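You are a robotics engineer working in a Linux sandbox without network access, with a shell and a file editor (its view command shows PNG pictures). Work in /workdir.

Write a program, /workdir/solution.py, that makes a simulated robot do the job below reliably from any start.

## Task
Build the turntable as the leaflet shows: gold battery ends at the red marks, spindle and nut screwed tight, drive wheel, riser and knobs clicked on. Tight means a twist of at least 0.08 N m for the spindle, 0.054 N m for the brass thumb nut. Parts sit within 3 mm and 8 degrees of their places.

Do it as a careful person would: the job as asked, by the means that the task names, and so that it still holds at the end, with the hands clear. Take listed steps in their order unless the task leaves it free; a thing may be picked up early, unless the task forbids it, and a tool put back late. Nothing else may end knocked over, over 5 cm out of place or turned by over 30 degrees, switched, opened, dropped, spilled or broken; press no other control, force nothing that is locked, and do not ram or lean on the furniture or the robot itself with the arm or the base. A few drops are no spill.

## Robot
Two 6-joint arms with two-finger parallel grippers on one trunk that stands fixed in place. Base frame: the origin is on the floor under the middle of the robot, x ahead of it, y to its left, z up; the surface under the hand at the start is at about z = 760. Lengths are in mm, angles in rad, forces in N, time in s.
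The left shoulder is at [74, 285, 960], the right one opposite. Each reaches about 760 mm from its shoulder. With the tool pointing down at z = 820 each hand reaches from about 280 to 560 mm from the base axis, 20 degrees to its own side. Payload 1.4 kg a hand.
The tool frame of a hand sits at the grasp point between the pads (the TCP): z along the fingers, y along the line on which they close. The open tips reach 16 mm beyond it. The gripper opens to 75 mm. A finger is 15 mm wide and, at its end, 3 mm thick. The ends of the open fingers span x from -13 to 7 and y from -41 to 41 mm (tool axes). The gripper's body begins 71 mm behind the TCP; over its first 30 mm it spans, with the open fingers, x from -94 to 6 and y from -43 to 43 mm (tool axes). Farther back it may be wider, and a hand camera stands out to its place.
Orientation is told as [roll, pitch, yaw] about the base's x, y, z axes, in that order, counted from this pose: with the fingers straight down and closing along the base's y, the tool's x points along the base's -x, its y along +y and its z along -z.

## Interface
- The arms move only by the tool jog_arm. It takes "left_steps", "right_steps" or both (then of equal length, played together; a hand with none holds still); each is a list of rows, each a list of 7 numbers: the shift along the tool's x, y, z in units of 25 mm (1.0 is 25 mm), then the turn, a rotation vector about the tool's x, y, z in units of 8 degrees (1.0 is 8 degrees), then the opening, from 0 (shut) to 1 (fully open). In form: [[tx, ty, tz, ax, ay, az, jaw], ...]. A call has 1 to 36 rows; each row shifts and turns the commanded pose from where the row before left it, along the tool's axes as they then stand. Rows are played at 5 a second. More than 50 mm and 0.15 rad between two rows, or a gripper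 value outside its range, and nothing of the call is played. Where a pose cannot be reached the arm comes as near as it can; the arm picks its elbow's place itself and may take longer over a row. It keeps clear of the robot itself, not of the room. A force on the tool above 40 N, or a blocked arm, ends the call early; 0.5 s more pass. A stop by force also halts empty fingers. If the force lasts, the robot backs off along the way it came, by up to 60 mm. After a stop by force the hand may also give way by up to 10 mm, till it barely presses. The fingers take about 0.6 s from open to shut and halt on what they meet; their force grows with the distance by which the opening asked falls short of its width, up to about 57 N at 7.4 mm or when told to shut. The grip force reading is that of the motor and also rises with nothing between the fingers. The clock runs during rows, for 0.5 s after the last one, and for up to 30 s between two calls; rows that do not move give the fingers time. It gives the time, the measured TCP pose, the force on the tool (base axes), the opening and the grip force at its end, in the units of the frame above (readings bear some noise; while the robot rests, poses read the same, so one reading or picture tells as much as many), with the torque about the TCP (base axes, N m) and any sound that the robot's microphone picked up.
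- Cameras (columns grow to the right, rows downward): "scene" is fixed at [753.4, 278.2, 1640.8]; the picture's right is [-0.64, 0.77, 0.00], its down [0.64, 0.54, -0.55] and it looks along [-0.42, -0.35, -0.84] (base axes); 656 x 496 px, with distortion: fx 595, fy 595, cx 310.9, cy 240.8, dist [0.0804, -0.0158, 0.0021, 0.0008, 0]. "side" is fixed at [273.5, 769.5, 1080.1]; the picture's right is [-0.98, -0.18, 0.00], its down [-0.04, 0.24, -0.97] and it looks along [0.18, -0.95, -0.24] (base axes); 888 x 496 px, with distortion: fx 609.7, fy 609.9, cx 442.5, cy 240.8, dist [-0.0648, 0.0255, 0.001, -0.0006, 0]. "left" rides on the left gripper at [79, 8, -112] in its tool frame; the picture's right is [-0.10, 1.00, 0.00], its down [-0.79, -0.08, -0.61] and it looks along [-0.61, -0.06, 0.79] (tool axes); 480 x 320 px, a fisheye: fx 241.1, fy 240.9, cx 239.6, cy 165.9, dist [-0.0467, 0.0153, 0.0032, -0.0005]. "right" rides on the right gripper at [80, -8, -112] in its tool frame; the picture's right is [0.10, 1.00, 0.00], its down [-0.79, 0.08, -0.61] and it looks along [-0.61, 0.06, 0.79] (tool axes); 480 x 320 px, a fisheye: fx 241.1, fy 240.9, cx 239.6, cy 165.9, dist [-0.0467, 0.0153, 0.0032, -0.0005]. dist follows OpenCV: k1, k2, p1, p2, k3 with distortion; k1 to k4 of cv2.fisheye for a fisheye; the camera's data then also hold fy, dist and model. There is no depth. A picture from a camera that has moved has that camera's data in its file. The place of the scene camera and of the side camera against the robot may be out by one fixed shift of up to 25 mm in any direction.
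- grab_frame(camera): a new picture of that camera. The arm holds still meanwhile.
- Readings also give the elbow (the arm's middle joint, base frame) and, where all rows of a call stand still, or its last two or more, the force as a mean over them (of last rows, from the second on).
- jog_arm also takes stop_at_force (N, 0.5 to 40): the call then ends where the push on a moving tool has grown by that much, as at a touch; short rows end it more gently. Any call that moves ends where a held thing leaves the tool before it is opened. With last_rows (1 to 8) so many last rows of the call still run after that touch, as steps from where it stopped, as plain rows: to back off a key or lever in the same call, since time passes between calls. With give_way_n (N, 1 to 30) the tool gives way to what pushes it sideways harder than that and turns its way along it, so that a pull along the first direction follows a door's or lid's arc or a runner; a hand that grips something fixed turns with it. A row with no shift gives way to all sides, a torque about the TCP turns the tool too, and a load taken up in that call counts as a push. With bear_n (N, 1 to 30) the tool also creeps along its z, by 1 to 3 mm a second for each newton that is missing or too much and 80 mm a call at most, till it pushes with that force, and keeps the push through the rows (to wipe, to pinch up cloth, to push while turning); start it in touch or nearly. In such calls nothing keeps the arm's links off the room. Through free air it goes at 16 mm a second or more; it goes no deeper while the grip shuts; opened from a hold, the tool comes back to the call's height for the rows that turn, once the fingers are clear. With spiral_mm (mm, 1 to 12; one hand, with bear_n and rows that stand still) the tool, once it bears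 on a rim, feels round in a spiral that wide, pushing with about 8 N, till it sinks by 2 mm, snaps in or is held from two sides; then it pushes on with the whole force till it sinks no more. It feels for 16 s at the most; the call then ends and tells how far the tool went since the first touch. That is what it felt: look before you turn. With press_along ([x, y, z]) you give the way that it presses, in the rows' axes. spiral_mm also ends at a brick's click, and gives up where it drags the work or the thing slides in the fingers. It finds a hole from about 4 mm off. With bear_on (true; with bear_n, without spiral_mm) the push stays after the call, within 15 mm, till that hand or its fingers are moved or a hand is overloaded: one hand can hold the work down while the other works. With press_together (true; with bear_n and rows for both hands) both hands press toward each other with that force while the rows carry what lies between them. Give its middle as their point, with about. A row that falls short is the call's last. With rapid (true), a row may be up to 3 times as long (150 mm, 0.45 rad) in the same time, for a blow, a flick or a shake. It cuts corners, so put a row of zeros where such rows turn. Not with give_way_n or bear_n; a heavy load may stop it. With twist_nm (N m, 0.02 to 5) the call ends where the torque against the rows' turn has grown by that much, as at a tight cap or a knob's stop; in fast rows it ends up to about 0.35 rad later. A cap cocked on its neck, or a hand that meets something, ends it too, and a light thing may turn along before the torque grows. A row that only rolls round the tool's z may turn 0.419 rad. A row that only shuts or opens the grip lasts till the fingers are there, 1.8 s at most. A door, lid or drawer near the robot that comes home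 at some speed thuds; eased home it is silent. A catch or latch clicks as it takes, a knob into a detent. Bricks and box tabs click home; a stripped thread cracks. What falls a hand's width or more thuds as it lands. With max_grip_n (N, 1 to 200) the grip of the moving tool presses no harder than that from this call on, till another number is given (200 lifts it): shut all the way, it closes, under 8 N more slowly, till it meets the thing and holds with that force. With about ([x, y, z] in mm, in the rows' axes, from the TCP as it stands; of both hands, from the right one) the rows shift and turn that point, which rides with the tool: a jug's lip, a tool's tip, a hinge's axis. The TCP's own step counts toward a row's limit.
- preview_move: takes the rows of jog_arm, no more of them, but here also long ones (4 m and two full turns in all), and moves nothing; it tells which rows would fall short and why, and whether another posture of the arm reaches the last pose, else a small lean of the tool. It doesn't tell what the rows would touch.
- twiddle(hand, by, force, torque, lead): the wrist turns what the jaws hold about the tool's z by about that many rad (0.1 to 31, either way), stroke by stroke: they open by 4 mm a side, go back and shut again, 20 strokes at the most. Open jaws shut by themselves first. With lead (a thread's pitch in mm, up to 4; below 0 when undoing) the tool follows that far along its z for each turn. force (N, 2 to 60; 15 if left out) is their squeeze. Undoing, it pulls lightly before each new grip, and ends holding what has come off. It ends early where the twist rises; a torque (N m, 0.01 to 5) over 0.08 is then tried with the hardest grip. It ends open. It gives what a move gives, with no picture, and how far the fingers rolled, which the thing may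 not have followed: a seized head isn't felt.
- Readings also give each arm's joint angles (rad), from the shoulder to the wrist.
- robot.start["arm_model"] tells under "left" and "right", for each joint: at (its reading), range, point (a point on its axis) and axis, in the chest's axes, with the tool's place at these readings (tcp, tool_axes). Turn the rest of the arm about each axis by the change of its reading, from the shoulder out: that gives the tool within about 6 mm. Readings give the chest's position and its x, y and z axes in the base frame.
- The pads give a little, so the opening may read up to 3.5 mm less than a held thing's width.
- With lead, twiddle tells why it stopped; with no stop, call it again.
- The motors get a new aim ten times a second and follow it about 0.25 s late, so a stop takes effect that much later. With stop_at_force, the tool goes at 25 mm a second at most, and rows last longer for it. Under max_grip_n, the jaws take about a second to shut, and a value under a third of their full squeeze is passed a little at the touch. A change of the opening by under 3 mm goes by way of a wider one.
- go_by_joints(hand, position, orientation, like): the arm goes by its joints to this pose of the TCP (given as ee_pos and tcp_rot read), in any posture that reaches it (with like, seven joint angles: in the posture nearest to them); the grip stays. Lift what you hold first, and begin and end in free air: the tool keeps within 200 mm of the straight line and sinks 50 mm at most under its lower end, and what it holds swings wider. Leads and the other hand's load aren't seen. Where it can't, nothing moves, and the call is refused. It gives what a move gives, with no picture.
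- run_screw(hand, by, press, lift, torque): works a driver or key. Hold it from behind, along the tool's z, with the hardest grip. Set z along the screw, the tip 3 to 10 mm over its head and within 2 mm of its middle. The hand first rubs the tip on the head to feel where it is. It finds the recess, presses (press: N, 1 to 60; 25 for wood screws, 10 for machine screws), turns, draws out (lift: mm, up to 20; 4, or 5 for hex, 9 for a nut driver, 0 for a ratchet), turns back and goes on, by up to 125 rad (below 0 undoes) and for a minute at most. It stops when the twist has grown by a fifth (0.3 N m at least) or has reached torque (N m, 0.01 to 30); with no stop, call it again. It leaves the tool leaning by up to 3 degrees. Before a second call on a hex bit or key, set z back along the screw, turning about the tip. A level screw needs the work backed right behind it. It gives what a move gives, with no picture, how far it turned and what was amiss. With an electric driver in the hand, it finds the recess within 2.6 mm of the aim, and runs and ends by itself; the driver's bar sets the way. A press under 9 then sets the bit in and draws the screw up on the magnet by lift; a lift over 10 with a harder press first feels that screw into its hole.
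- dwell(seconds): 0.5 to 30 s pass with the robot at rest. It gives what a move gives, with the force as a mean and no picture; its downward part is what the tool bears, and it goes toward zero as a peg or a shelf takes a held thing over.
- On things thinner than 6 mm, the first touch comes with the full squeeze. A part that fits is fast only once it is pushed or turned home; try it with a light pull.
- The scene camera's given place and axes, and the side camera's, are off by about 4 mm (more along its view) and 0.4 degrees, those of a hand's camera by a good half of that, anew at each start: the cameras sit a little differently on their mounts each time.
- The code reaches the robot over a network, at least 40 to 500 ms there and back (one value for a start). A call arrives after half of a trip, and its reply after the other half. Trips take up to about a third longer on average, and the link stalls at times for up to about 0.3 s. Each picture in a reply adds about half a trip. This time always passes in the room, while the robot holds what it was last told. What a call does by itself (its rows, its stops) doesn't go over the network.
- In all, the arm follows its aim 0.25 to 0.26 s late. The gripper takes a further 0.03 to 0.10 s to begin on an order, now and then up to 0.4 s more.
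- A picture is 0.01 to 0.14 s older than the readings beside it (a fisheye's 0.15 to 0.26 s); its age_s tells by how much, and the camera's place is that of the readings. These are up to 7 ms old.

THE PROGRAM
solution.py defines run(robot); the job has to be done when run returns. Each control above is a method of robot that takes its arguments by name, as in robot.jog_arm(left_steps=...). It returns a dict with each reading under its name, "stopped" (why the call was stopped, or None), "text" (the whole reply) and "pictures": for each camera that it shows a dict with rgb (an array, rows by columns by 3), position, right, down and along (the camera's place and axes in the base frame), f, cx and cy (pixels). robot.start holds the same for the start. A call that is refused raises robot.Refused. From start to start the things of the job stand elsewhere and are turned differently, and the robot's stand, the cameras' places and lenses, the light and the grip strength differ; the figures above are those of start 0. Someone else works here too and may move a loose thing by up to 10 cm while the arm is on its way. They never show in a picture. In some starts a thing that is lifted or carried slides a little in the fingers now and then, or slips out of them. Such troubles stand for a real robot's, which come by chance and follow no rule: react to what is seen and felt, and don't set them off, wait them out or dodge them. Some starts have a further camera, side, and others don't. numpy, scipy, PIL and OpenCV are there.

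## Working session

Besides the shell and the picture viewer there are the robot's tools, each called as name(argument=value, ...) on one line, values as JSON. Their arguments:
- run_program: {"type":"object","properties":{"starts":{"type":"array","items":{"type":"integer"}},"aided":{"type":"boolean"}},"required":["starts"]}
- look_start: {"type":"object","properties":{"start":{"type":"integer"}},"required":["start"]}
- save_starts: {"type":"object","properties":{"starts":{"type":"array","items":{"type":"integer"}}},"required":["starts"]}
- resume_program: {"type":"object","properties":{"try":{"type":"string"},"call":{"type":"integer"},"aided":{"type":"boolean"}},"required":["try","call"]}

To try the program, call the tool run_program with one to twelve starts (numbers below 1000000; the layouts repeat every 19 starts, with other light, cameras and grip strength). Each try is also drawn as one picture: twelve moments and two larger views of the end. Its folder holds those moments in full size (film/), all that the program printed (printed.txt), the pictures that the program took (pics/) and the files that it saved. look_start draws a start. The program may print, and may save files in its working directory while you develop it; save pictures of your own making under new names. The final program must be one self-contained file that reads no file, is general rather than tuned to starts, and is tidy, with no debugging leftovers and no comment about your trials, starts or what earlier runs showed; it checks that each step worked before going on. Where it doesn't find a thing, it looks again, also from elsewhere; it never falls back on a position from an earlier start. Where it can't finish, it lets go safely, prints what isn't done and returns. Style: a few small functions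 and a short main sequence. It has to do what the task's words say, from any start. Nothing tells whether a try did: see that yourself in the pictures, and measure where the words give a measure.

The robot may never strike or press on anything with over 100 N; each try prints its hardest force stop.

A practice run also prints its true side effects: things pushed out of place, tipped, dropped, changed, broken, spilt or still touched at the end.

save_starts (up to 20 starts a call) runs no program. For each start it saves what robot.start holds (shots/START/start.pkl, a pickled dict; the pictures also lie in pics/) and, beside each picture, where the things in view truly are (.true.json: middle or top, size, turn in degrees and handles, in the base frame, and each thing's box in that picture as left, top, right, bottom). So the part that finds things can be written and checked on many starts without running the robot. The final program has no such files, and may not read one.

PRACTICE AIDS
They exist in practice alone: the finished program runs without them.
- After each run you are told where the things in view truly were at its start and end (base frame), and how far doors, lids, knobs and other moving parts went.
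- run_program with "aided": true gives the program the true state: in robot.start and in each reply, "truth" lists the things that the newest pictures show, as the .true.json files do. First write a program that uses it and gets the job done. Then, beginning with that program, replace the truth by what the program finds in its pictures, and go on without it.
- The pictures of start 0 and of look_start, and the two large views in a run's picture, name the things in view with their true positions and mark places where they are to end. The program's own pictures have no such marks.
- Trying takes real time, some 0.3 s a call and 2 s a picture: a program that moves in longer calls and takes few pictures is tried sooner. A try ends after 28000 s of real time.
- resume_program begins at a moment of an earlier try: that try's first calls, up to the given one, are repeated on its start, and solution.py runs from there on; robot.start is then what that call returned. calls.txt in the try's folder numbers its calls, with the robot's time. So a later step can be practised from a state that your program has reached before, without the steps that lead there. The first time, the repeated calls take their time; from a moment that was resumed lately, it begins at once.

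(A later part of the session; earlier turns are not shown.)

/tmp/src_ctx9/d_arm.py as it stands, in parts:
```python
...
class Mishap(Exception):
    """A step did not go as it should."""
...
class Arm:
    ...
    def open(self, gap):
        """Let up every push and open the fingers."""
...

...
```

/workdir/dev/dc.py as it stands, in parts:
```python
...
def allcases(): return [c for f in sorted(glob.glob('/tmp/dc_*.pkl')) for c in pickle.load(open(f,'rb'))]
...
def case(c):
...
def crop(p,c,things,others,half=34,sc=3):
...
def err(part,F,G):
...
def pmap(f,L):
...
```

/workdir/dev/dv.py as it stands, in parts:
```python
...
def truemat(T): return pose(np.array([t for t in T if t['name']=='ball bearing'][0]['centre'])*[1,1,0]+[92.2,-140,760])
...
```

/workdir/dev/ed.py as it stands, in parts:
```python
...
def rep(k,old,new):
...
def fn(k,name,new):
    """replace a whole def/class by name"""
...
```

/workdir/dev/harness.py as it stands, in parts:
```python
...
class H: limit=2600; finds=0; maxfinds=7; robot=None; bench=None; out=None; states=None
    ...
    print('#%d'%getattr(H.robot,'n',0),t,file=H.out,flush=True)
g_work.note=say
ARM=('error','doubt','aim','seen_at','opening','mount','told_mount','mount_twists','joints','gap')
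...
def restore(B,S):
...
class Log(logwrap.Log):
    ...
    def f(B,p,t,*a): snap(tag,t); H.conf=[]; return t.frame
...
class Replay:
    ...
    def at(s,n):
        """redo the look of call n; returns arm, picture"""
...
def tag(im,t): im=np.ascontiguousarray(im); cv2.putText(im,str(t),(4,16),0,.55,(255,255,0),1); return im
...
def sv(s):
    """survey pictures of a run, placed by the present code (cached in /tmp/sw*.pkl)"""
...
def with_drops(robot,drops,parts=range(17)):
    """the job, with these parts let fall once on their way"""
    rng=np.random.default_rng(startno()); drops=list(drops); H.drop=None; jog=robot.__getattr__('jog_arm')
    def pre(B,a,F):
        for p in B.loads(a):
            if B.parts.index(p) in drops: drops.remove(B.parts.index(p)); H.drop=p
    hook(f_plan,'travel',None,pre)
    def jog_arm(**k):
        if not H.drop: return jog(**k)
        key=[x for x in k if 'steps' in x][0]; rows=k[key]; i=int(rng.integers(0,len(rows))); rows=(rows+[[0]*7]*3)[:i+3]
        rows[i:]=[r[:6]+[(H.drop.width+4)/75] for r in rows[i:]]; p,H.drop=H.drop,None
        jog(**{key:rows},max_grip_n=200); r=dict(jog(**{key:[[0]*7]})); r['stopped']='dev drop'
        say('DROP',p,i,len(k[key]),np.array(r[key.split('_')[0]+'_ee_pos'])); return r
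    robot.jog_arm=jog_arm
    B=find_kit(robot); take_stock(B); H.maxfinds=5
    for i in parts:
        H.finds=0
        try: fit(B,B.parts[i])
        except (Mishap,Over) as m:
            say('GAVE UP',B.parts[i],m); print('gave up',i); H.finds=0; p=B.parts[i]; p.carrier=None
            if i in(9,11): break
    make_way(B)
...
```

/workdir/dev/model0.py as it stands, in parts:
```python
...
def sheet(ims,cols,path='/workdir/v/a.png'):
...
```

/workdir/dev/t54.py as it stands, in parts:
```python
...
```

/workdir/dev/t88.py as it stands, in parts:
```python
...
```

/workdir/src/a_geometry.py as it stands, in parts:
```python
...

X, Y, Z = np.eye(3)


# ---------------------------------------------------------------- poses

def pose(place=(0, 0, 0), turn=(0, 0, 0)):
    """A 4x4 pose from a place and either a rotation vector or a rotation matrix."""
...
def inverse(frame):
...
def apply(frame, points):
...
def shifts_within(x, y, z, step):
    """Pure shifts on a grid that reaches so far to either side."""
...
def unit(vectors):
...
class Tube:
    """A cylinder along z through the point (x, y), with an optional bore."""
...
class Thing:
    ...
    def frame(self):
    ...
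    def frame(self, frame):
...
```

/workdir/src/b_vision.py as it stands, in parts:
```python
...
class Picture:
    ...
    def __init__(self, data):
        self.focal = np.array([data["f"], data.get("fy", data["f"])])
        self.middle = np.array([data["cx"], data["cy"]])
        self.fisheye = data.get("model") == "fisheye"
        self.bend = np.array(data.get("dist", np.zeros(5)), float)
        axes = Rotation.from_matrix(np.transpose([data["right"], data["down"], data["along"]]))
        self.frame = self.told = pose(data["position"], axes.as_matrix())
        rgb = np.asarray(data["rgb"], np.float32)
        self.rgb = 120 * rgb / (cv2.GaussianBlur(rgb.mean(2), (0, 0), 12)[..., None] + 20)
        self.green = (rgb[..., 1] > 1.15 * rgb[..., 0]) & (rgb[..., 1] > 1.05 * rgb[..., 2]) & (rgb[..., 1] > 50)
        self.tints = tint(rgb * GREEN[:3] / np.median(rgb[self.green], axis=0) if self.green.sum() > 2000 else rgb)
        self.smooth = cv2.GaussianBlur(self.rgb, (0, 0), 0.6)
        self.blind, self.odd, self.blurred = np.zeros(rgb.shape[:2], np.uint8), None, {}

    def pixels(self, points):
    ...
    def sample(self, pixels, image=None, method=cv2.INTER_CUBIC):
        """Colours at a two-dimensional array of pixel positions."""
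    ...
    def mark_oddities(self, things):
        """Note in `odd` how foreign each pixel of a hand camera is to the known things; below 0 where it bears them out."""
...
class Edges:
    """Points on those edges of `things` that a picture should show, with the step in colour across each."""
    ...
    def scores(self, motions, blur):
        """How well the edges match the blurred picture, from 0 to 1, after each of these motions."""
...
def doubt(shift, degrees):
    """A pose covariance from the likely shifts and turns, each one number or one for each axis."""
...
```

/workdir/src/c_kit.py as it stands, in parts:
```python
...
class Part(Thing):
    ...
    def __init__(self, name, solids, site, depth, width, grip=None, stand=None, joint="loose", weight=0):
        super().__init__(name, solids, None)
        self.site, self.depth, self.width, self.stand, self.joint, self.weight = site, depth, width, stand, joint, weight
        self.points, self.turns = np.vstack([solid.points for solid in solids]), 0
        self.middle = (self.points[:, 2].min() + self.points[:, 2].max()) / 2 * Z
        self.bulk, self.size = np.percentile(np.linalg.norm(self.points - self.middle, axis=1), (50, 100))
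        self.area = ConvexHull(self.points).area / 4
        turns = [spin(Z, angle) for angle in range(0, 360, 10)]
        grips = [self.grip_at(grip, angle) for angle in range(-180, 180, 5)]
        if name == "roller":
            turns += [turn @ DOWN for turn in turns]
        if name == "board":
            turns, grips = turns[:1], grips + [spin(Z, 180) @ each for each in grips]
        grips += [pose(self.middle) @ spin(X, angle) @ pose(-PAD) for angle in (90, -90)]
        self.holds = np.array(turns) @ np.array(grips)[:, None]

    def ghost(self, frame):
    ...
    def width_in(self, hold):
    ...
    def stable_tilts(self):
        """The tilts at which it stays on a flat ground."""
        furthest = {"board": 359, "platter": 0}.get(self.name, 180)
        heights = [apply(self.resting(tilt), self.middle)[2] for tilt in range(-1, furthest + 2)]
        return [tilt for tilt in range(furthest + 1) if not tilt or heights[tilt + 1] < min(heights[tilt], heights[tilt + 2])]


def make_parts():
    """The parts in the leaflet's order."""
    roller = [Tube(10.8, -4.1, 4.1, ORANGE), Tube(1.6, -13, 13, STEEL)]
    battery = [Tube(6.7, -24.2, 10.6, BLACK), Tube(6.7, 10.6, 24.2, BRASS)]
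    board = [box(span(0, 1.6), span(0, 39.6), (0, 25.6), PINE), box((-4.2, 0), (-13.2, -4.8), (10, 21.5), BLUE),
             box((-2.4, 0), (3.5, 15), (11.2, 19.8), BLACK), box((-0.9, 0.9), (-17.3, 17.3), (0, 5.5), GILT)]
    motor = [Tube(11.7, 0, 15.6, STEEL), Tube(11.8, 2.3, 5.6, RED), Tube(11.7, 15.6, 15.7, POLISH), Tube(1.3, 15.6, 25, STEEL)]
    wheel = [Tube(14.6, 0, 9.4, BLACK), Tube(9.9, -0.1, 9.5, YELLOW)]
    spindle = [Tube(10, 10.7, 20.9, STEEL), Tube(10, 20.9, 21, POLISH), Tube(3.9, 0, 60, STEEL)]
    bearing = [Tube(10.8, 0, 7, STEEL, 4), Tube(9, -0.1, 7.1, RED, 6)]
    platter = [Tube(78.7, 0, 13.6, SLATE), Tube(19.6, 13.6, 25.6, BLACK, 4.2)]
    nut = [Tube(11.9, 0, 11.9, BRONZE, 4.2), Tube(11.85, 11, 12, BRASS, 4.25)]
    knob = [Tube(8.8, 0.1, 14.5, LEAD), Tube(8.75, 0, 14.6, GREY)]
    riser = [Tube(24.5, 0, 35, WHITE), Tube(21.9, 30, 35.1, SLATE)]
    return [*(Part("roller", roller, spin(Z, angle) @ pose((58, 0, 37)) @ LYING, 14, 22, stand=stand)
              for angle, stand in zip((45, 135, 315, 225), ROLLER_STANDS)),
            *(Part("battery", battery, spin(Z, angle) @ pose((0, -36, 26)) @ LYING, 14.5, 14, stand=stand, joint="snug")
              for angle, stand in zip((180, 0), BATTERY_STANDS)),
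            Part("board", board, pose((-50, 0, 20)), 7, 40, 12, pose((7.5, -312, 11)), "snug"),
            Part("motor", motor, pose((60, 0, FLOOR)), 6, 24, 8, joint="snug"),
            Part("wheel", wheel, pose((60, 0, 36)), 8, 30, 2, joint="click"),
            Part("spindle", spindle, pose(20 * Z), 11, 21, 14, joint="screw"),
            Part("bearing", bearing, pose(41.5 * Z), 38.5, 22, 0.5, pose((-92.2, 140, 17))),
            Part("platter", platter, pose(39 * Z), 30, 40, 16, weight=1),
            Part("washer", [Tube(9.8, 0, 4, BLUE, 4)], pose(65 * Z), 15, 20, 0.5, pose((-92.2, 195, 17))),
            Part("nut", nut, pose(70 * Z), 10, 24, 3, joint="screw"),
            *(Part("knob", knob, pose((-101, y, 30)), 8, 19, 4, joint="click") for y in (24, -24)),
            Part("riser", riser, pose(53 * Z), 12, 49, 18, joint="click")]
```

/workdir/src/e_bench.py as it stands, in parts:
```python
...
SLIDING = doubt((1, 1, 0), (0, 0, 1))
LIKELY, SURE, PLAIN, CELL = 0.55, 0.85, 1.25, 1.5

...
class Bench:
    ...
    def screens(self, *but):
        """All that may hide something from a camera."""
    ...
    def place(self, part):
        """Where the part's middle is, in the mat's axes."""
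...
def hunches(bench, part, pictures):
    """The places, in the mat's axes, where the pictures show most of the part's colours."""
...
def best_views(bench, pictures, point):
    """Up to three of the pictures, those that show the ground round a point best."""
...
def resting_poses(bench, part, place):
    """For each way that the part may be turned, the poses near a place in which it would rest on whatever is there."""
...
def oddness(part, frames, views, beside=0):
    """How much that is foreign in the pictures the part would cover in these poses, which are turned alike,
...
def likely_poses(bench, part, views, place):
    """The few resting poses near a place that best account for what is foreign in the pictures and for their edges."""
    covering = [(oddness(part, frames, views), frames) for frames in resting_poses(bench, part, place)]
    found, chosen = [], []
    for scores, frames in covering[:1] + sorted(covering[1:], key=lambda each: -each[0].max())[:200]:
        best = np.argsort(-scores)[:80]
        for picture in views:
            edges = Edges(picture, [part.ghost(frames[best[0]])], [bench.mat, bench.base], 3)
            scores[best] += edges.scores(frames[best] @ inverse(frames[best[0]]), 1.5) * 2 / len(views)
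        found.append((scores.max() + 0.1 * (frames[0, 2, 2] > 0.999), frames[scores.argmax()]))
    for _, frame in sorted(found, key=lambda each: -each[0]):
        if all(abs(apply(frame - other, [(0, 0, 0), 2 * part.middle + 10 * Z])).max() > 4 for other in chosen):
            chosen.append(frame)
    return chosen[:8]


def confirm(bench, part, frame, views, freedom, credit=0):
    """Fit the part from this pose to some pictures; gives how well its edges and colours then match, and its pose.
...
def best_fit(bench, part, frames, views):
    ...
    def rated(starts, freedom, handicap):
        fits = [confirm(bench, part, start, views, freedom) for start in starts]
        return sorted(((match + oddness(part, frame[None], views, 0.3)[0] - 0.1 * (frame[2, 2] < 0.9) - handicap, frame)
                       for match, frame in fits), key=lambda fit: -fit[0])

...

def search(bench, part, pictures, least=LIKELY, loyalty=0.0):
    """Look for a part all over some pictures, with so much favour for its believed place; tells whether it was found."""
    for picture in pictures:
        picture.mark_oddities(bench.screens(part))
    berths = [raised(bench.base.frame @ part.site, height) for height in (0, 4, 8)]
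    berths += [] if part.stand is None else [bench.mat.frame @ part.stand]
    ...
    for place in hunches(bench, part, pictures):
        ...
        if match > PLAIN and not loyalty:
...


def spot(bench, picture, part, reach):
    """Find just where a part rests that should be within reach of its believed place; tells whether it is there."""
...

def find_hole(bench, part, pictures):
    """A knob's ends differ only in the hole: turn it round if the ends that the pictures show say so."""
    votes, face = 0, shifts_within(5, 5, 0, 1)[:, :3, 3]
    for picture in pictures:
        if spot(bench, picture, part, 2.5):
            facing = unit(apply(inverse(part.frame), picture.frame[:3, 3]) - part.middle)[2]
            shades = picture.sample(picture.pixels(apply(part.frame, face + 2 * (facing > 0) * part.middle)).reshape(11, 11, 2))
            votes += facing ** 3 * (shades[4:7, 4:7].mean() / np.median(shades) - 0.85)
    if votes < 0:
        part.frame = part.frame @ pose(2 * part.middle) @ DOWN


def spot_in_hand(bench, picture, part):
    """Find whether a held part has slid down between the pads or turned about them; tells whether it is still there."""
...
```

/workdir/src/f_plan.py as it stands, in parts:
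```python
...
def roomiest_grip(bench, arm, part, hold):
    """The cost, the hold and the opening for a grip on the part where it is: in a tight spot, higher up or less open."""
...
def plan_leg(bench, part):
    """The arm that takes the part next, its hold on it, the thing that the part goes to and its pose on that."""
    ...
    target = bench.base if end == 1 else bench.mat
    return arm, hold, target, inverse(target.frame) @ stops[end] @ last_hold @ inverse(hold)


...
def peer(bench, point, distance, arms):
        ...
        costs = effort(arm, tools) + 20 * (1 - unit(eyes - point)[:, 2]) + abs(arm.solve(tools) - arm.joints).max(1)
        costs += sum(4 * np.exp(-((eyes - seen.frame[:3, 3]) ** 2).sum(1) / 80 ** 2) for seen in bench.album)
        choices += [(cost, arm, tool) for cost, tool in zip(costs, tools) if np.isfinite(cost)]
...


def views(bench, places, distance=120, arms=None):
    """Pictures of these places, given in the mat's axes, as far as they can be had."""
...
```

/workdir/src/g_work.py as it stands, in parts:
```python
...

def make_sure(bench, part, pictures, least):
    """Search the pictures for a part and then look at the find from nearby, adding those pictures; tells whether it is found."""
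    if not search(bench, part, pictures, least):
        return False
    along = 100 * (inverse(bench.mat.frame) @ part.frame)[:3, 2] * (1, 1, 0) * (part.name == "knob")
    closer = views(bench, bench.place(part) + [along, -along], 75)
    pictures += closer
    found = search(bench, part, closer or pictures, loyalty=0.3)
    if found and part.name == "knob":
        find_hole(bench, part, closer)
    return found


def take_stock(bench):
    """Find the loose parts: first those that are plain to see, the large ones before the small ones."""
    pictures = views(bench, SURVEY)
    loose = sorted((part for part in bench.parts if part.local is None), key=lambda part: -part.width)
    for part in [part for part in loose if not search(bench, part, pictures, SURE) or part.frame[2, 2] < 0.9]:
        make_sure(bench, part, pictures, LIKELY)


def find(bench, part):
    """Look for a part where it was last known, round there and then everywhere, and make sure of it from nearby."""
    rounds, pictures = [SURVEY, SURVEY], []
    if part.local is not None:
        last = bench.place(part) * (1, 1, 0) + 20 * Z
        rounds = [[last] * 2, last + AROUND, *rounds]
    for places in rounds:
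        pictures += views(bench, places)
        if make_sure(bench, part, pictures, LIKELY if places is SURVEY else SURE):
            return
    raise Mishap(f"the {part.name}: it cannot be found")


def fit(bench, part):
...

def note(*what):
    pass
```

```bash
cd /workdir/dev && python - <<'E'
from ed import *
rep('e',"0.55, 0.85, 1.25, 1.5","0.55, 0.85, 1.4, 1.5")
rep('e',"match + oddness(part, frame[None], views, 0.3)[0] - 0.1 * (frame[2, 2] < 0.9) - handicap",
 "match + min(oddness(part, frame[None], views, 0.3)[0], 0.3) - 0.1 * (frame[2, 2] < 0.999) - handicap")
rep('c',"""nut = [Tube(11.9, 0, 11.9, BRONZE, 4.2), Tube(11.85, 11, 12, BRASS, 4.25)]""","""nut = [Tube(11.9, 0.1, 11.9, BRONZE, 4.2), Tube(11.85, 0, 12, BRASS, 4.25)]""")
rep('c',"""        self.area = ConvexHull(self.points).area / 4
""","""        self.area = ConvexHull(self.points).area / 4
        self.even_ended = abs(self.centres - self.middle).max() < 0.1
""")
rep('c',""""platter": 0}.get(self.name, 180)""",""""platter": 0}.get(self.name, 90 if self.even_ended else 180)""")
rep('c',"The tilts at which it stays on a flat ground.","The tilts at which it stays on a flat ground, as far as they look different.")
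E
time python t54.py
```

```text
1 61s ris 165 o81 e1; pla 162 o0 e1; whe 154 o0 e0; mot 140 o96 e1; nut 144 o0 e1; spi 129 o65 e0; kno 153 o5 e0; kno 157 o9 e121
3 63s ris 161 o91 e1; pla 159 o0 e0; whe 151 o0 e0; mot 143 o62 e1; nut 158 o0 e1; spi 112 o63 e0; kno 159 o17 e47; kno 167 o5 e1
5 66s ris 156 o0 e1 T11; pla 159 o0 e0; whe 150 o0 e0; mot 148 o92 e1; nut 165 o0 e1; spi 97 o79 e8 T170; kno 153 o0 e182; kno 169 o0 e1
7 66s ris 164 o78 e1; pla 165 o0 e0; whe 155 o0 e0; mot 147 o37 e1; nut 153 o0 e1; spi 104 o63 e1 T99; kno 159 o6 e0; kno 170 o2 e153
8 59s ris 163 o0 e0 T11; pla 143 o0 e1; whe 153 o0 e0; mot 147 o106 e1; nut 151 o0 e0; spi 120 o63 e0; kno 157 o2 e0; kno 168 o0 e62
12 63s ris 173 o79 e1; pla 156 o0 e0; whe 153 o0 e0; mot 138 o88 e1; nut 168 o0 e0; spi 105 o61 e1; kno 161 o0 e111; kno 143 o0 e1
13 51s ris 167 o70 e1; pla 165 o0 e0; whe 160 o0 e0; mot 150 o27 e1; nut 170 o0 e0; spi 117 o67 e1; kno 158 o0 e169; kno 165 o0 e0
14 71s ris 165 o82 e1; pla 167 o0 e0; whe 156 o0 e0; mot 139 o96 e1; nut 161 o0 e1; spi 118 o74 e0; kno 166 o0 e150; kno 170 o0 e0
16 56s ris 158 o0 e2 T17; pla 168 o0 e0; whe 147 o0 e0; mot 146 o91 e2; nut 172 o0 e0; spi 114 o73 e1; kno 170 o132 e1; kno 132 o115 e138 T81
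17 80s ris 161 o0 e1 T11; pla 157 o0 e0; whe 159 o0 e0; mot 133 o93 e1; nut 160 o0 e1; spi 122 o63 e1; kno 153 o1 e0; kno 154 o6 e113
19 87s ris 167 o0 e1; pla 154 o0 e0; whe 154 o0 e1; mot 134 o83 e1; nut 162 o0 e0; spi 104 o72 e0; kno 160 o8 e0; kno 168 o8 e144
26 72s ris 154 o85 e1; pla 157 o0 e0; whe 149 o0 e0; mot 150 o41 e1; nut 167 o0 e1; spi 95 o75 e1 T99; kno 148 o3 e0; kno 162 o4 e153
35 93s ris 158 o3 e1 T17; pla 163 o0 e0; whe 147 o0 e1; mot 139 o92 e1; nut 170 o0 e0; spi 98 o67 e0; kno 160 o133 e1; kno 133 o102 e138 T90
real	8m4.144s
user	14m47.690s
sys	0m6.974s
```

```bash
cd /workdir/dev && time python t88.py
```

```text
 4 motor     0 | ok 1.03 true 0.91+0.11 ph 0.42   1   2 16s | ok 0.84 true 0.85+0.10 ph 0.46   1   2 20s
 5 motor     8 | ok 0.97 true 0.91+0.14 ph 0.61   1   8 11s | ok 1.13 true 1.05+0.22 ph 0.24   1  13  7s
 6 motor    90 | ok 0.96 true 0.73+0.35 ph 0.35   1   0 14s | ok 1.20 true 1.00+0.36 ph 0.33   0   0 13s
 9 spindle   0 | ok 0.85 true 0.84+0.04 ph 0.43   1   0 27s | ok 0.88 true 0.82+0.08 ph 0.47   0   0 22s
10 spindle  99 | -- 0.51 true 0.78+0.04 ph 0.51 281 126 32s | ok 0.69 true 0.61+0.25 ph 0.29   3   3 18s
12 bearing  90 | -- 0.58 true 0.79+0.13 ph 0.58 277  78 10s | -- 0.56 true 0.78+0.24 ph 0.53   7  27 11s
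13 roller   44 | -- 1.38 true 1.29+0.31 ph 0.00   2  25  3s | ok 1.59 true 1.35+0.60 ph 0.00   0   4  5s
17 motor    90 | ok 1.06 true 0.93+0.24 ph 0.45   0   1 20s | ok 1.00 true 0.91+0.19 ph 0.45   0   1  7s
18 motor    42 | -- 0.66 true 0.75+0.00 ph 0.66 436  44 11s | ok 0.89 true 0.90+0.12 ph 0.45   0   1 25s
21 spindle  88 | -- 0.58 true 0.69+0.05 ph 0.57  22  83 28s | ok 0.85 true 0.77+0.22 ph 0.47   0   2 23s
22 spindle  73 | ok 0.61 true 0.62+0.11 ph 0.56   0   2 36s | ok 0.71 true 0.68+0.11 ph 0.48   1   3 24s
23 bearing  90 | -- 0.61 true 0.80+0.23 ph 0.37   6  11  9s | -- 0.59 true 0.87+0.28 ph 0.52   4  27  8s
24 roller  136 | -- 1.36 true 1.40+0.32 ph 0.00   2  39  4s | ok 1.55 true 1.36+0.59 ph 0.00   0   1  4s
26 battery  90 | -- 1.38 true 1.22+0.48 ph 0.00   5   6  3s | ok 1.40 true 1.25+0.58 ph 0.00   0   1  6s
27 motor   138 | ok 1.08 true 0.88+0.38 ph 0.37   0   2  6s | ok 0.94 true 0.79+0.44 ph 0.30   0   1  5s
29 spindle  98 | ok 0.69 true 0.62+0.15 ph 0.60   3   3 28s | ok 0.66 true 0.65+0.08 ph 0.00   2   2  8s
33 motor     0 | ok 0.96 true 0.88+0.10 ph 0.41   1   1 20s | ok 0.94 true 0.88+0.14 ph 0.53   1   1  9s
34 motor     0 | ok 0.98 true 0.92+0.07 ph 0.30   1   2 14s | ok 0.88 true 0.90+0.06 ph 0.38   1   2 29s
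38 spindle  87 | ok 0.81 true 0.74+0.18 ph 0.27   1   0 29s | ok 0.82 true 0.67+0.22 ph 0.58   0   6 23s
39 spindle  98 | -- 0.75 true 0.64+0.19 ph 0.26   4   8 10s | ok 0.77 true 0.62+0.25 ph 0.23   1   4 10s
42 bearing  90 | ok 0.97 true 0.75+0.31 ph 0.64   1   1  9s | ok 0.94 true 0.84+0.23 ph 0.35   1   1  7s
[34 41] 43
real	7m55.690s
user	15m23.468s
sys	0m1.129s
```

```bash
cd /workdir/dev && cat > t90.py <<'E'
from dc import *
B,P,T=sv('5'); M=truemat(T); p=B.parts[9]
tr=[np.array(t['centre'])-M[:3,3] for t in T if NAMES[t['name']]==p.name][0]; print(tr)
for q in P: q.mark_oddities(B.screens(p))
pl=min(hunches(B,p,P),key=lambda x:np.linalg.norm(x-tr)); print(pl)
V=best_views(B,P,apply(B.mat.frame,pl)); ims=[]
Ft=B.mat.frame@pose(tr-p.middle)
for F in [Ft]+likely_poses(B,p,V[:2],pl):
    m,G=confirm(B,p,F,V,9*SLIDING); m2,G2=confirm(B,p,G,V,doubt(3,8))
    print(apply(inverse(B.mat.frame)@G,p.middle),'%.0f'%np.degrees(np.arccos(G[2,2])),'%.2f %.2f'%(m,oddness(p,G[None],V,.3)[0]),'| %.0f'%np.degrees(np.arccos(G2[2,2])),'%.2f %.2f'%(m2,oddness(p,G2[None],V,.3)[0]))
G=confirm(B,p,Ft,V,9*SLIDING)[1]
sheet([crop(v,apply(G,p.middle),g,[],50,3) for g in([],[p.ghost(G)]) for v in V],3)
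E
python t90.py
```

```text
[ -15.2 -264.    39. ]
[ -12. -264.   18.]
[ -15.73 -263.41   39.  ] 0 0.97 0.24 | 2 1.09 0.24
[ -13.77 -263.29   39.16] 6 0.79 0.26 | 7 0.82 0.27
[  -8.15 -258.87   43.52] 140 0.57 0.38 | 143 0.68 0.36
[ -14.15 -264.33   39.16] 6 0.81 0.24 | 3 0.98 0.22
[  -2.2  -256.93   24.92] 70 0.60 0.29 | 60 0.59 0.27
[ -17.33 -263.64   39.15] 174 0.56 0.26 | 170 0.86 0.29
[  -9.78 -258.37   46.03] 145 0.59 0.29 | 142 0.69 0.32
[ -16.62 -264.06   39.15] 174 0.66 0.29 | 170 0.93 0.29
[ -11.48 -260.72   37.78] 157 0.62 0.25 | 170 0.82 0.30
```

View /workdir/v/a.png

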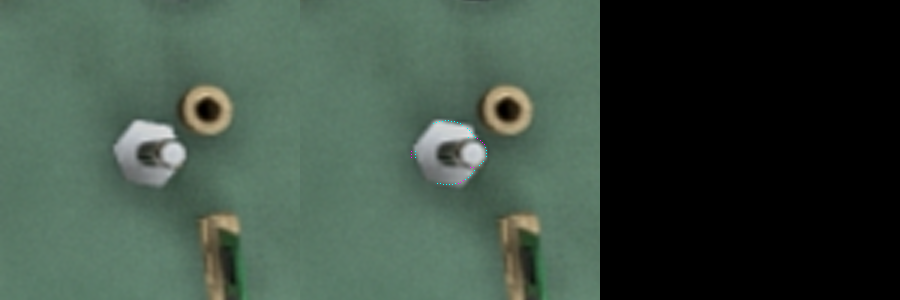

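```bash
cd /workdir/dev && python - <<'E'
from ed import *
rep('e',"""    found, chosen = [], []
""","""    found = []
""")
rep('e',"""        found.append((scores.max() + 0.1 * (frames[0, 2, 2] > 0.999), frames[scores.argmax()]))
""","""        found.append((scores.max(), frames[scores.argmax()]))
    chosen = [found[0][1]]
""")
rep('e',"The few resting poses near a place that best account for what is foreign in the pictures and for their edges.",
 "The few resting poses near a place, the upright one first, that best account for the pictures' oddities and edges.")
E
cat > t91.py <<'E'
from dc import *
C=allcases(); ims=[]
for k in map(int,sys.argv[1:]):
    B,p,P,Ft=case(C[k]); P=P[-2:]; tr=apply(inverse(B.mat.frame)@Ft,p.middle); print(k,tr,np.degrees(np.arccos(Ft[2,2])),np.degrees(np.arctan2(Ft[1,2],Ft[0,2])))
    for q in P: q.mark_oddities(B.screens(p))
    pl=min(hunches(B,p,P),key=lambda x:np.linalg.norm(x-tr)); print(pl)
    V=best_views(B,P,apply(B.mat.frame,pl))
    R=np.vstack(list(resting_poses(B,p,pl))); E=np.array([err(p,F,Ft) for F in R[::3]]); print(len(R),E[(E@(1,.2)).argmin()])
    for F in [Ft]+likely_poses(B,p,V[:2],pl):
        m,G=confirm(B,p,F,V,9*SLIDING); m2,G2=confirm(B,p,G,V,doubt(3,8))
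        print(apply(inverse(B.mat.frame)@G,p.middle),'%.0f'%np.degrees(np.arccos(G[2,2])),'%.2f %.2f'%(m,oddness(p,G[None],V,.3)[0]),'| %.0f'%np.degrees(np.arccos(G2[2,2])),'%.2f %.2f'%(m2,oddness(p,G2[None],V,.3)[0]))
    ims+=[crop(v,apply(Ft,p.middle),g,[],40,3) for g in([],[p.ghost(Ft)]) for v in V]
sheet(ims,4)
E
python t91.py 12 23
```

```text
12 [ 48.07 -20.51  28.89] 91.15051954443467 127.74906860167573
[ 48. -20.  28.]
15260 [1.   7.83]
[ 48.27 -20.49  28.89] 91 0.83 0.25 | 92 0.81 0.24
[ 48.37 -28.3   43.4 ] 0 0.18 0.15 | 4 0.21 0.16
[ 49.76 -23.21  28.38] 51 0.35 0.25 | 58 0.41 0.25
[ 48.54 -25.38  38.09] 39 0.23 0.22 | 49 0.33 0.23
[ 42.05 -26.24  36.75] 77 0.50 0.14 | 79 0.50 0.13
[ 47.81 -28.1   44.94] 51 0.27 0.20 | 60 0.42 0.20
[ 46.97 -28.35  39.76] 51 0.29 0.20 | 59 0.43 0.19
[ 50.04 -27.73  45.76] 39 0.35 0.18 | 34 0.33 0.17
[ 49.15 -22.42  35.34] 64 0.40 0.26 | 58 0.37 0.25
23 [-48.55 -24.36  28.79] 88.54200354587086 136.6877205987574
[-52. -28.  28.]
14708 [1.1  2.23]
[-48.58 -24.36  28.79] 89 0.87 0.28 | 88 0.87 0.28
[-51.68 -24.83  22.6 ] 0 0.24 0.26 | 7 0.23 0.27
[-50.81 -24.53  28.45] 26 0.30 0.32 | 22 0.37 0.31
[-51.2  -24.18  28.38] 51 0.31 0.29 | 59 0.35 0.25
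[-52.87 -23.98  29.49] 64 0.39 0.31 | 75 0.41 0.29
[-49.96 -23.79  27.2 ] 26 0.22 0.32 | 31 0.29 0.32
[-52.42 -27.39  34.18] 39 0.24 0.28 | 43 0.30 0.28
[-46.29 -26.17  28.38] 51 0.37 0.28 | 56 0.40 0.26
[-51.97 -23.68  28.38] 51 0.29 0.30 | 59 0.32 0.25
```

View /workdir/v/a.png

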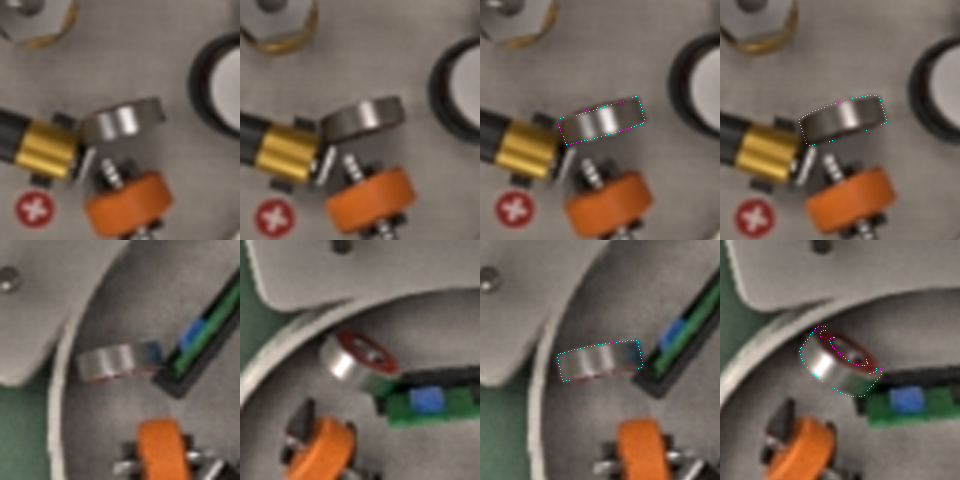

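```bash
cd /workdir/dev && python - <<'E'
from ed import *
fn('e','likely_poses','''
def likely_poses(bench, part, views, place):
    """The few resting poses near a place that best account for the pictures' oddities and edges; one for each stable tilt."""
    covering, found = [(oddness(part, frames, views), frames) for frames in resting_poses(bench, part, place)], []
    for scores, frames in covering[:1] + sorted(covering[1:], key=lambda each: -each[0].max())[:200]:
        best = np.argsort(-scores)[:80]
        for picture in views:
            edges = Edges(picture, [part.ghost(frames[best[0]])], [bench.mat, bench.base], 3)
            scores[best] += edges.scores(frames[best] @ inverse(frames[best[0]]), 1.5) * 2 / len(views)
        found.append((scores.max(), frames[scores.argmax()]))
    ranked, chosen = [frame for _, frame in sorted(found, key=lambda each: -each[0])], []
    for stable in map(part.resting, part.stable_tilts()):
        chosen += [frame for frame in ranked if np.allclose(frame[2, :3], stable[2, :3], atol=0.01)][:1]
    for frame in ranked:
        if all(abs(apply(frame - other, [(0, 0, 0), 2 * part.middle + 10 * Z])).max() > 4 for other in chosen):
            chosen.append(frame)
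    return chosen[:9]
''')
E
python t91.py 12 23; python t90.py | head -4
```

```text
12 [ 48.07 -20.51  28.89] 91.15051954443467 127.74906860167573
[ 48. -20.  28.]
15260 [1.   7.83]
[ 48.27 -20.49  28.89] 91 0.83 0.25 | 92 0.81 0.24
[ 48.37 -28.3   43.4 ] 0 0.18 0.15 | 4 0.21 0.16
[ 48.18 -20.49  29.75] 90 0.82 0.25 | 88 0.80 0.24
[ 49.76 -23.21  28.38] 51 0.35 0.25 | 58 0.41 0.25
[ 48.54 -25.38  38.09] 39 0.23 0.22 | 49 0.33 0.23
[ 42.05 -26.24  36.75] 77 0.50 0.14 | 79 0.50 0.13
[ 47.81 -28.1   44.94] 51 0.27 0.20 | 60 0.42 0.20
[ 46.97 -28.35  39.76] 51 0.29 0.20 | 59 0.43 0.19
[ 50.04 -27.73  45.76] 39 0.35 0.18 | 34 0.33 0.17
[ 49.15 -22.42  35.34] 64 0.40 0.26 | 58 0.37 0.25
23 [-48.55 -24.36  28.79] 88.54200354587086 136.6877205987574
[-52. -28.  28.]
14708 [1.1  2.23]
[-48.58 -24.36  28.79] 89 0.87 0.28 | 88 0.87 0.28
[-51.68 -24.83  22.6 ] 0 0.24 0.26 | 7 0.23 0.27
[-48.57 -24.47  29.75] 90 0.81 0.28 | 89 0.82 0.27
[-50.81 -24.53  28.45] 26 0.30 0.32 | 22 0.37 0.31
[-51.2  -24.18  28.38] 51 0.31 0.29 | 59 0.35 0.25
[-52.87 -23.98  29.49] 64 0.39 0.31 | 75 0.41 0.29
[-49.96 -23.79  27.2 ] 26 0.22 0.32 | 31 0.29 0.32
[-52.42 -27.39  34.18] 39 0.24 0.28 | 43 0.30 0.28
[-46.29 -26.17  28.38] 51 0.37 0.28 | 56 0.40 0.26
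[-51.97 -23.68  28.38] 51 0.29 0.30 | 59 0.32 0.25
[ -15.2 -264.    39. ]
[ -12. -264.   18.]
[ -15.73 -263.41   39.  ] 0 0.97 0.24 | 2 1.09 0.24
[ -15.74 -263.47   39.  ] 0 0.99 0.24 | 2 1.09 0.24
```

```bash
cd /workdir/dev && python - <<'E'
from ed import *
rep('c',"""        if name == "roller":
            turns += [turn @ DOWN for turn in turns]
""","""        if self.even_ended and joint != "click":
            turns += [turn @ self.flip for turn in turns]
""")
rep('c',"""        self.even_ended = abs(self.centres - self.middle).max() < 0.1
""","""        self.even_ended, self.flip = abs(self.centres - self.middle).max() < 0.1, pose(2 * self.middle) @ DOWN
""")
rep('e',"part.frame = part.frame @ pose(2 * part.middle) @ DOWN","part.frame = part.frame @ part.flip")
rep('f',"""    return arm, hold, target, inverse(target.frame) @ stops[end] @ last_hold @ inverse(hold)
""","""    part.frame = part.frame @ hold @ inverse(last_hold)
    return arm, last_hold, target, inverse(target.frame) @ stops[end]
""")
rep('f',"costs += sum(4 * np.exp(-((eyes - seen.frame[:3, 3]) ** 2).sum(1) / 80 ** 2) for seen in bench.album)",
        "costs += sum(8 / (1 + ((eyes - seen.frame[:3, 3]) ** 2).sum(1) / 35 ** 2) for seen in bench.album)")
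E
cat > t92.py <<'E'
"""planner on drop cases"""
from dc import *
C=allcases()
def route(B,p,n=4):
    s=''
    for _ in range(n):
        H.robot.t=0; t=time.process_time()
        try: arm,hold,target,seat=plan_leg(B,p)
        except Mishap: return s+' FAIL %.0fs'%(time.process_time()-t),False
        c,h,o=roomiest_grip(B,arm,p,hold); F=target.frame@seat
        s+=' [%s%s %s c%.0f m%d -> %s %s T%.0f %.0fs]'%(arm.side[0],' ends'*int(abs(hold[2,1])>.5),ang(p.frame@hold),c,o-p.width_in(hold),target.name,ang(F@hold),np.degrees(np.arccos(F[2,2].clip(-1,1))),time.process_time()-t)
        if target is B.base: return s,True
        p.carrier=None; p.frame=F
    return s,False
def one(k):
    B,p,P,F=case(C[k]); p.carrier=None; p.frame=F; s,ok=route(B,p)
    return '%2d %-7s %3d %s%s'%(k,p.name,C[k][5][1],apply(inverse(B.base.frame)@F,p.middle).round().astype(int),s),ok
if __name__=='__main__':
    R=pmap(one,[int(a) for a in sys.argv[1:]] or range(len(C)))
    for s,ok in R:
        if not ok or 'mat' in s: print(s)
    print(sum(r[1] for r in R),len(R))
E
time python t92.py
```

```text
Still running in the background as job /tmp/bash_jobs.1000/b0a176d62ad0 (pid 10192).
```

```bash
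cat /tmp/bash_jobs.1000/b0a176d62ad0/std*
```

```text
real	9m40.897s
user	18m14.587s
sys	0m0.576s
 3 board   116 [-67  26  26] FAIL 0s
 6 motor    90 [-23   3  31] [r (11, -5) c0 m12 -> mat (4, -90) T91 4s] [r (-36, -90) c0 m12 -> base (55, 60) T0 2s]
 8 wheel   125 [65 27 34] [r (28, 125) c1 m12 -> mat (-31, 90) T90 3s] [r (-40, -90) c0 m12 -> base (50, 30) T0 0s]
10 spindle  99 [  4 -15  25] [r (34, 23) c11 m6 -> mat (21, -90) T99 41s] [r (-39, -90) c1 m12 -> base (60, 0) T0 2s]
12 bearing  90 [ 32 -21  29] [l (33, -53) c9 m6 -> mat (25, -90) T90 97s] [l (-35, 90) c0 m12 -> base (55, 0) T0 2s]
14 battery  90 [ 25 127  16] [l ends (-2, -82) c1 m12 -> mat (0, -45) T90 35s] [l (0, 45) c0 m12 -> base (0, 0) T90 1s]
17 motor    90 [ 33 -66  31] [l (13, -99) c1 m12 -> mat (9, 90) T91 18s] [l (-36, 90) c0 m12 -> base (55, -40) T0 1s]
21 spindle  88 [ 12 -36  36] [l (44, -93) c5 m6 -> mat (-45, 110) T0 22s] [l (-5, -30) c0 m12 -> base (-5, 60) T0 0s]
22 spindle  73 [ 24 -48  34] [l (-20, -85) c1 m12 -> mat (24, -90) T99 38s] [l (-39, 90) c0 m12 -> base (60, 0) T0 2s]
23 bearing  90 [-65 -25  29] [r ends (20, 47) c1 m12 -> mat (0, 0) T90 91s] [r (-35, -90) c0 m12 -> base (55, 80) T0 2s]
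25 battery  90 [-10 121  16] [l ends (-1, -83) c1 m12 -> mat (0, 45) T90 12s] [l (0, -45) c0 m12 -> base (0, 0) T90 1s]
27 motor   138 [-33   9  29] FAIL 28s
28 wheel   180 [-18 -65  25] [r (49, 70) c4 m12 -> mat (-40, 135) T90 39s] [r (-36, -45) c0 m12 -> base (55, 60) T0 0s]
29 spindle  98 [126 -81   6] FAIL 22s
31 battery  90 [-12 -14  26] [l ends (0, 34) c0 m12 -> mat (0, 45) T90 30s] [l (0, -45) c0 m12 -> base (0, 0) T90 1s]
35 motor   138 [36 11 28] [l (-12, 17) c1 m12 -> mat (39, -135) T91 81s] [l (-36, -135) c2 m12 -> base (55, -70) T0 3s]
38 spindle  87 [-49  25  31] [l ends (3, 69) c5 m12 -> mat (-13, 90) T99 88s] [l (4, 0) c0 m12 -> mat (4, 0) T99 38s] [l (54, 0) c0 m12 -> base (-45, 90) T0 1s]
39 spindle  98 [48 18 31] [l (35, 22) c2 m12 -> mat (26, -90) T99 52s] [r (-39, -90) c0 m12 -> base (60, 0) T0 2s]
42 bearing  90 [26 63 29] [l (-10, -63) c6 m12 -> mat (0, 0) T90 62s] [l (45, 0) c0 m12 -> base (-45, 87) T0 1s]
40 43
```

```bash
cd /workdir/dev && python - <<'E'
from ed import *
fn('g','make_sure','''
def make_sure(bench, part, pictures, least):
    """Search the pictures for a part and then look at the find from nearby, adding those pictures; tells whether it is found."""
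    if not search(bench, part, pictures, 0.9 * LIKELY):
        return False
    closer = views(bench, [bench.place(part)] * 2, 75)
    pictures += closer
    found = search(bench, part, closer or pictures, least, loyalty=0.3)
    if found and part.even_ended and part.joint == "click":
        along = 100 * (inverse(bench.mat.frame) @ part.frame)[:3, 2] * (1, 1, 0)
        find_hole(bench, part, closer + views(bench, bench.place(part) + [along, -along], 75))
    return found
''')
fn('g','take_stock','''
def take_stock(bench):
    """Find the loose parts: first those that are plain to see and upright, the large ones before the small ones."""
    pictures = views(bench, SURVEY)
    loose = sorted((part for part in bench.parts if part.local is None), key=lambda part: -part.width)
    for part in [part for part in loose if not search(bench, part, pictures, SURE) or part.frame[2, 2] < 0.999]:
        make_sure(bench, part, pictures, LIKELY)
''')
fn('g','find','''
def find(bench, part):
    """Look for a part where it was last known, round there and then everywhere, content with less as the search widens."""
    rounds, pictures = [SURVEY, SURVEY], []
    if part.local is not None:
        last = bench.place(part) * (1, 1, 0) + 20 * Z
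        rounds = [last + [25 * X, -35 * X], last + AROUND, *rounds]
    for places, least in zip(rounds, np.linspace(SURE, LIKELY, len(rounds))):
        pictures += views(bench, places)
        if make_sure(bench, part, pictures, least):
            return
    raise Mishap(f"the {part.name}: it cannot be found")
''')
rep('e','def search(bench, part, pictures, least=LIKELY, loyalty=0.0):','def search(bench, part, pictures, least, loyalty=0.0):')
rep('e',"A knob's ends differ only in the hole: turn it round if the ends that the pictures show say so.","The ends of a knob or the wheel differ only in the hole: turn it round if the ends that the pictures show say so.")
E
cat > t93.py <<'E'
from dc import *
C=allcases(); ims=[]
for k,c in enumerate(C):
    if c[2]!=8: continue
    B,p,P,F=case(c); search(B,p,P[-2:],0); z=p.frame[2,2]; out=[]
    for q in P:
        if spot(B,q,p,2.5):
            facing = unit(apply(inverse(p.frame), q.frame[:3, 3]) - p.middle)[2]
            sh = q.sample(q.pixels(apply(p.frame, shifts_within(5, 5, 0, 1)[:, :3, 3] + 2 * (facing > 0) * p.middle)).reshape(11, 11, 2)); out.append('%.2f:%.2f'%(facing,sh[4:7,4:7].mean()/np.median(sh)))
    print(k,c[5][1],'%.2f'%z,out); ims+=[tag(crop(P[-1],apply(p.frame,p.middle),[],[]),k)]
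sheet(ims,6)
E
python t93.py
```

```text
7 36 0.77 ['0.93:1.00', '0.97:0.97', '0.83:0.84', '0.85:0.82', '0.61:0.87', '0.84:0.85']
8 125 0.56 ['0.16:1.00', '0.26:0.98', '0.92:1.06', '0.36:0.86', '0.70:0.55', '0.64:0.62']
19 49 0.64 ['0.89:0.87', '0.98:0.86', '0.91:0.87', '0.73:0.84', '0.75:0.86', '0.46:0.89']
20 28 0.87 ['0.61:0.91', '0.88:0.85', '0.43:1.06', '0.76:0.83', '0.81:0.89', '0.95:0.84']
28 180 1.00 ['0.96:0.38', '0.83:0.41', '0.98:0.40', '0.67:0.78', '0.97:0.29', '0.97:0.31']
36 4 1.00 ['0.91:0.80', '0.87:0.81', '0.68:1.01', '0.98:0.86', '1.00:0.83', '0.92:0.79']
37 29 0.87 ['0.67:0.79', '0.87:0.82', '0.97:0.81', '0.43:1.02', '0.72:0.79', '0.82:0.79']
```

View /workdir/v/a.png

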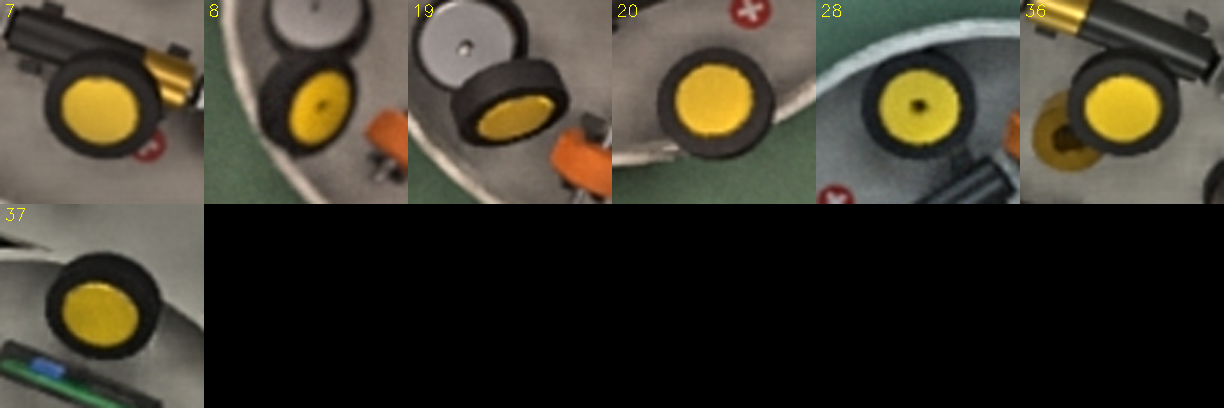

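```bash
cd /workdir/dev && cat t86.py | head -30; python - <<'E'
from ed import *
rep('b',"""        rgb = np.asarray(data["rgb"], np.float32)
""","""        rgb = self.raw = np.asarray(data["rgb"], np.float32)
""")
fn('e','find_hole','''
def find_hole(bench, part, pictures):
    """The ends of a knob or the wheel differ only in the hole: turn it round if the ends that the pictures show say so."""
    votes, face = 0, shifts_within(5, 5, 0, 1)[:, :3, 3].reshape(11, 11, 3)
    for picture in pictures:
        if spot(bench, picture, part, 2.5):
            facing = unit(apply(inverse(part.frame), picture.frame[:3, 3]) - part.middle)[2]
            shades = picture.sample(picture.pixels(apply(part.frame, face + 2 * (facing > 0) * part.middle)), picture.raw).sum(2)
            votes += facing ** 3 * (np.percentile(shades[3:8, 3:8], 15) / np.percentile(shades, 60) - 0.8)
            note("  hole", facing, np.percentile(shades[3:8, 3:8], 15) / np.percentile(shades, 60))
    if votes < 0:
        part.frame = part.frame @ part.flip
''')
rep('g','''

def note(*what):
    pass
''','')
rep('a','''X, Y, Z = np.eye(3)
''','''X, Y, Z = np.eye(3)


def note(*what):
    pass
''')
rep('dev/harness.py',"g_work.note=say","g_work.note=e_bench.note=f_plan.note=d_arm.note=say")
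E
cat > t93.py <<'E'
from dc import *
C=allcases(); out=[]; e_bench.note=lambda _,a,b:out.append('%.2f:%.2f'%(a,b))
for k,c in enumerate(C):
    if c[2]!=8: continue
    B,p,P,F=case(c); search(B,p,P[-2:],0); out.clear(); find_hole(B,p,P); print(k,c[5][1],'%.2f'%p.frame[2,2],out)
for r in('022_start73','024_start92'):
    R=Replay(r); H.out=open(os.devnull,'w')
    n,_,i,st=[x for x in R.S if x[1]=='search' and x[2]>=14 and x[2]<16][2]
    P=[R.at(x[0]+1)[1] for x in [x for x in R.S if x[1].startswith('look') and x[0]<n][-2:]]; restore(R.B,st); p=R.B.parts[i]
    print(search(R.B,p,P,.5),max(f[0] for f in H.fits)); out.clear(); find_hole(R.B,p,P); print(r,p.frame[:3,2],out)
E
python t93.py
```

```text
"""collect search cases: pictures + state + later truth"""
from harness import *
import re
for run in sys.argv[1:]:
  try:
    R=Replay(run); H.out=open(os.devnull,'w'); B=R.B
    lines=open(rundir(run)+'/notes.txt').read().split('\n'); num=lambda l:int(l.split()[0][1:])
    SL=[l for l in lines if ' SEARCH ' in l]; SS=[(i,x) for i,x in enumerate(R.S) if x[1]=='search']
    looks=[num(l) for l in lines if '  look ' in l and 'MISHAP' not in l]; shuts=[num(l) for l in lines if '  shut ' in l]; missed=[num(l) for l in lines if 'missed it' in l]
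    pics={}; cases=[]
    for l,(i,x) in zip(SL,SS):
        k=int(l.split()[3]); ns=[n for n in looks if n<=x[0]][-k:] if k else []
        for n in ns:
            if n not in pics: p=R.at(n)[1]; pics[n]=(R.L[n][2],p.frame,np.packbits(p.blind))
        nxt=[y for y in R.S[i:] if y[1]=='spot' and y[2]==x[2] and y[0]-1 in shuts]; truth=None
        plans=[y[0] for y in R.S[i:] if y[1]=='plan' and y[2]==x[2]]
        if nxt and not [m for m in missed if plans[0]<m<nxt[0][0]]: restore(B,nxt[0][3]); truth=B.parts[x[2]].frame
        cases.append((x[0],x[2],ns,x[3],truth))
    pickle.dump((run,pics,cases),open('/tmp/sc_%s.pkl'%run,'wb')); print(run,len(cases),flush=True)
  except Exception as e: print(run,'failed',repr(e))
7 36 0.77 ['0.93:1.00', '0.97:0.95', '0.83:0.99', '0.85:0.99', '0.61:1.00', '0.84:0.99']
8 125 0.56 ['0.16:0.96', '0.26:0.94', '0.92:0.95', '0.36:0.96', '0.70:0.58', '0.64:0.66']
19 49 0.64 ['0.89:0.95', '0.98:0.93', '0.91:0.96', '0.73:0.93', '0.75:0.98', '0.46:0.99']
20 28 0.87 ['0.61:0.99', '0.88:1.00', '0.43:0.97', '0.76:0.99', '0.81:0.98', '0.95:0.99']
28 180 -1.00 ['0.96:0.33', '0.83:0.40', '0.98:0.35', '0.67:0.76', '0.97:0.32', '0.97:0.33']
36 4 1.00 ['0.91:0.99', '0.87:0.99', '0.68:0.99', '0.98:0.99', '1.00:0.99', '0.92:0.99']
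37 29 0.87 ['0.67:0.97', '0.87:0.94', '0.97:0.96', '0.43:0.97', '0.72:0.97', '0.82:0.96']Traceback (most recent call last):
  File "/workdir/dev/t93.py", line 8, in <module>
    n,_,i,st=[x for x in R.S if x[1]=='search' and x[2]>=14 and x[2]<16][2]
             ~~~~~~~~~~~~~~~~~~~~~~~~~~~~~~~~~~~~~~~~~~~~~~~~~~~~~~~~~~~^^^
IndexError: list index out of range
```

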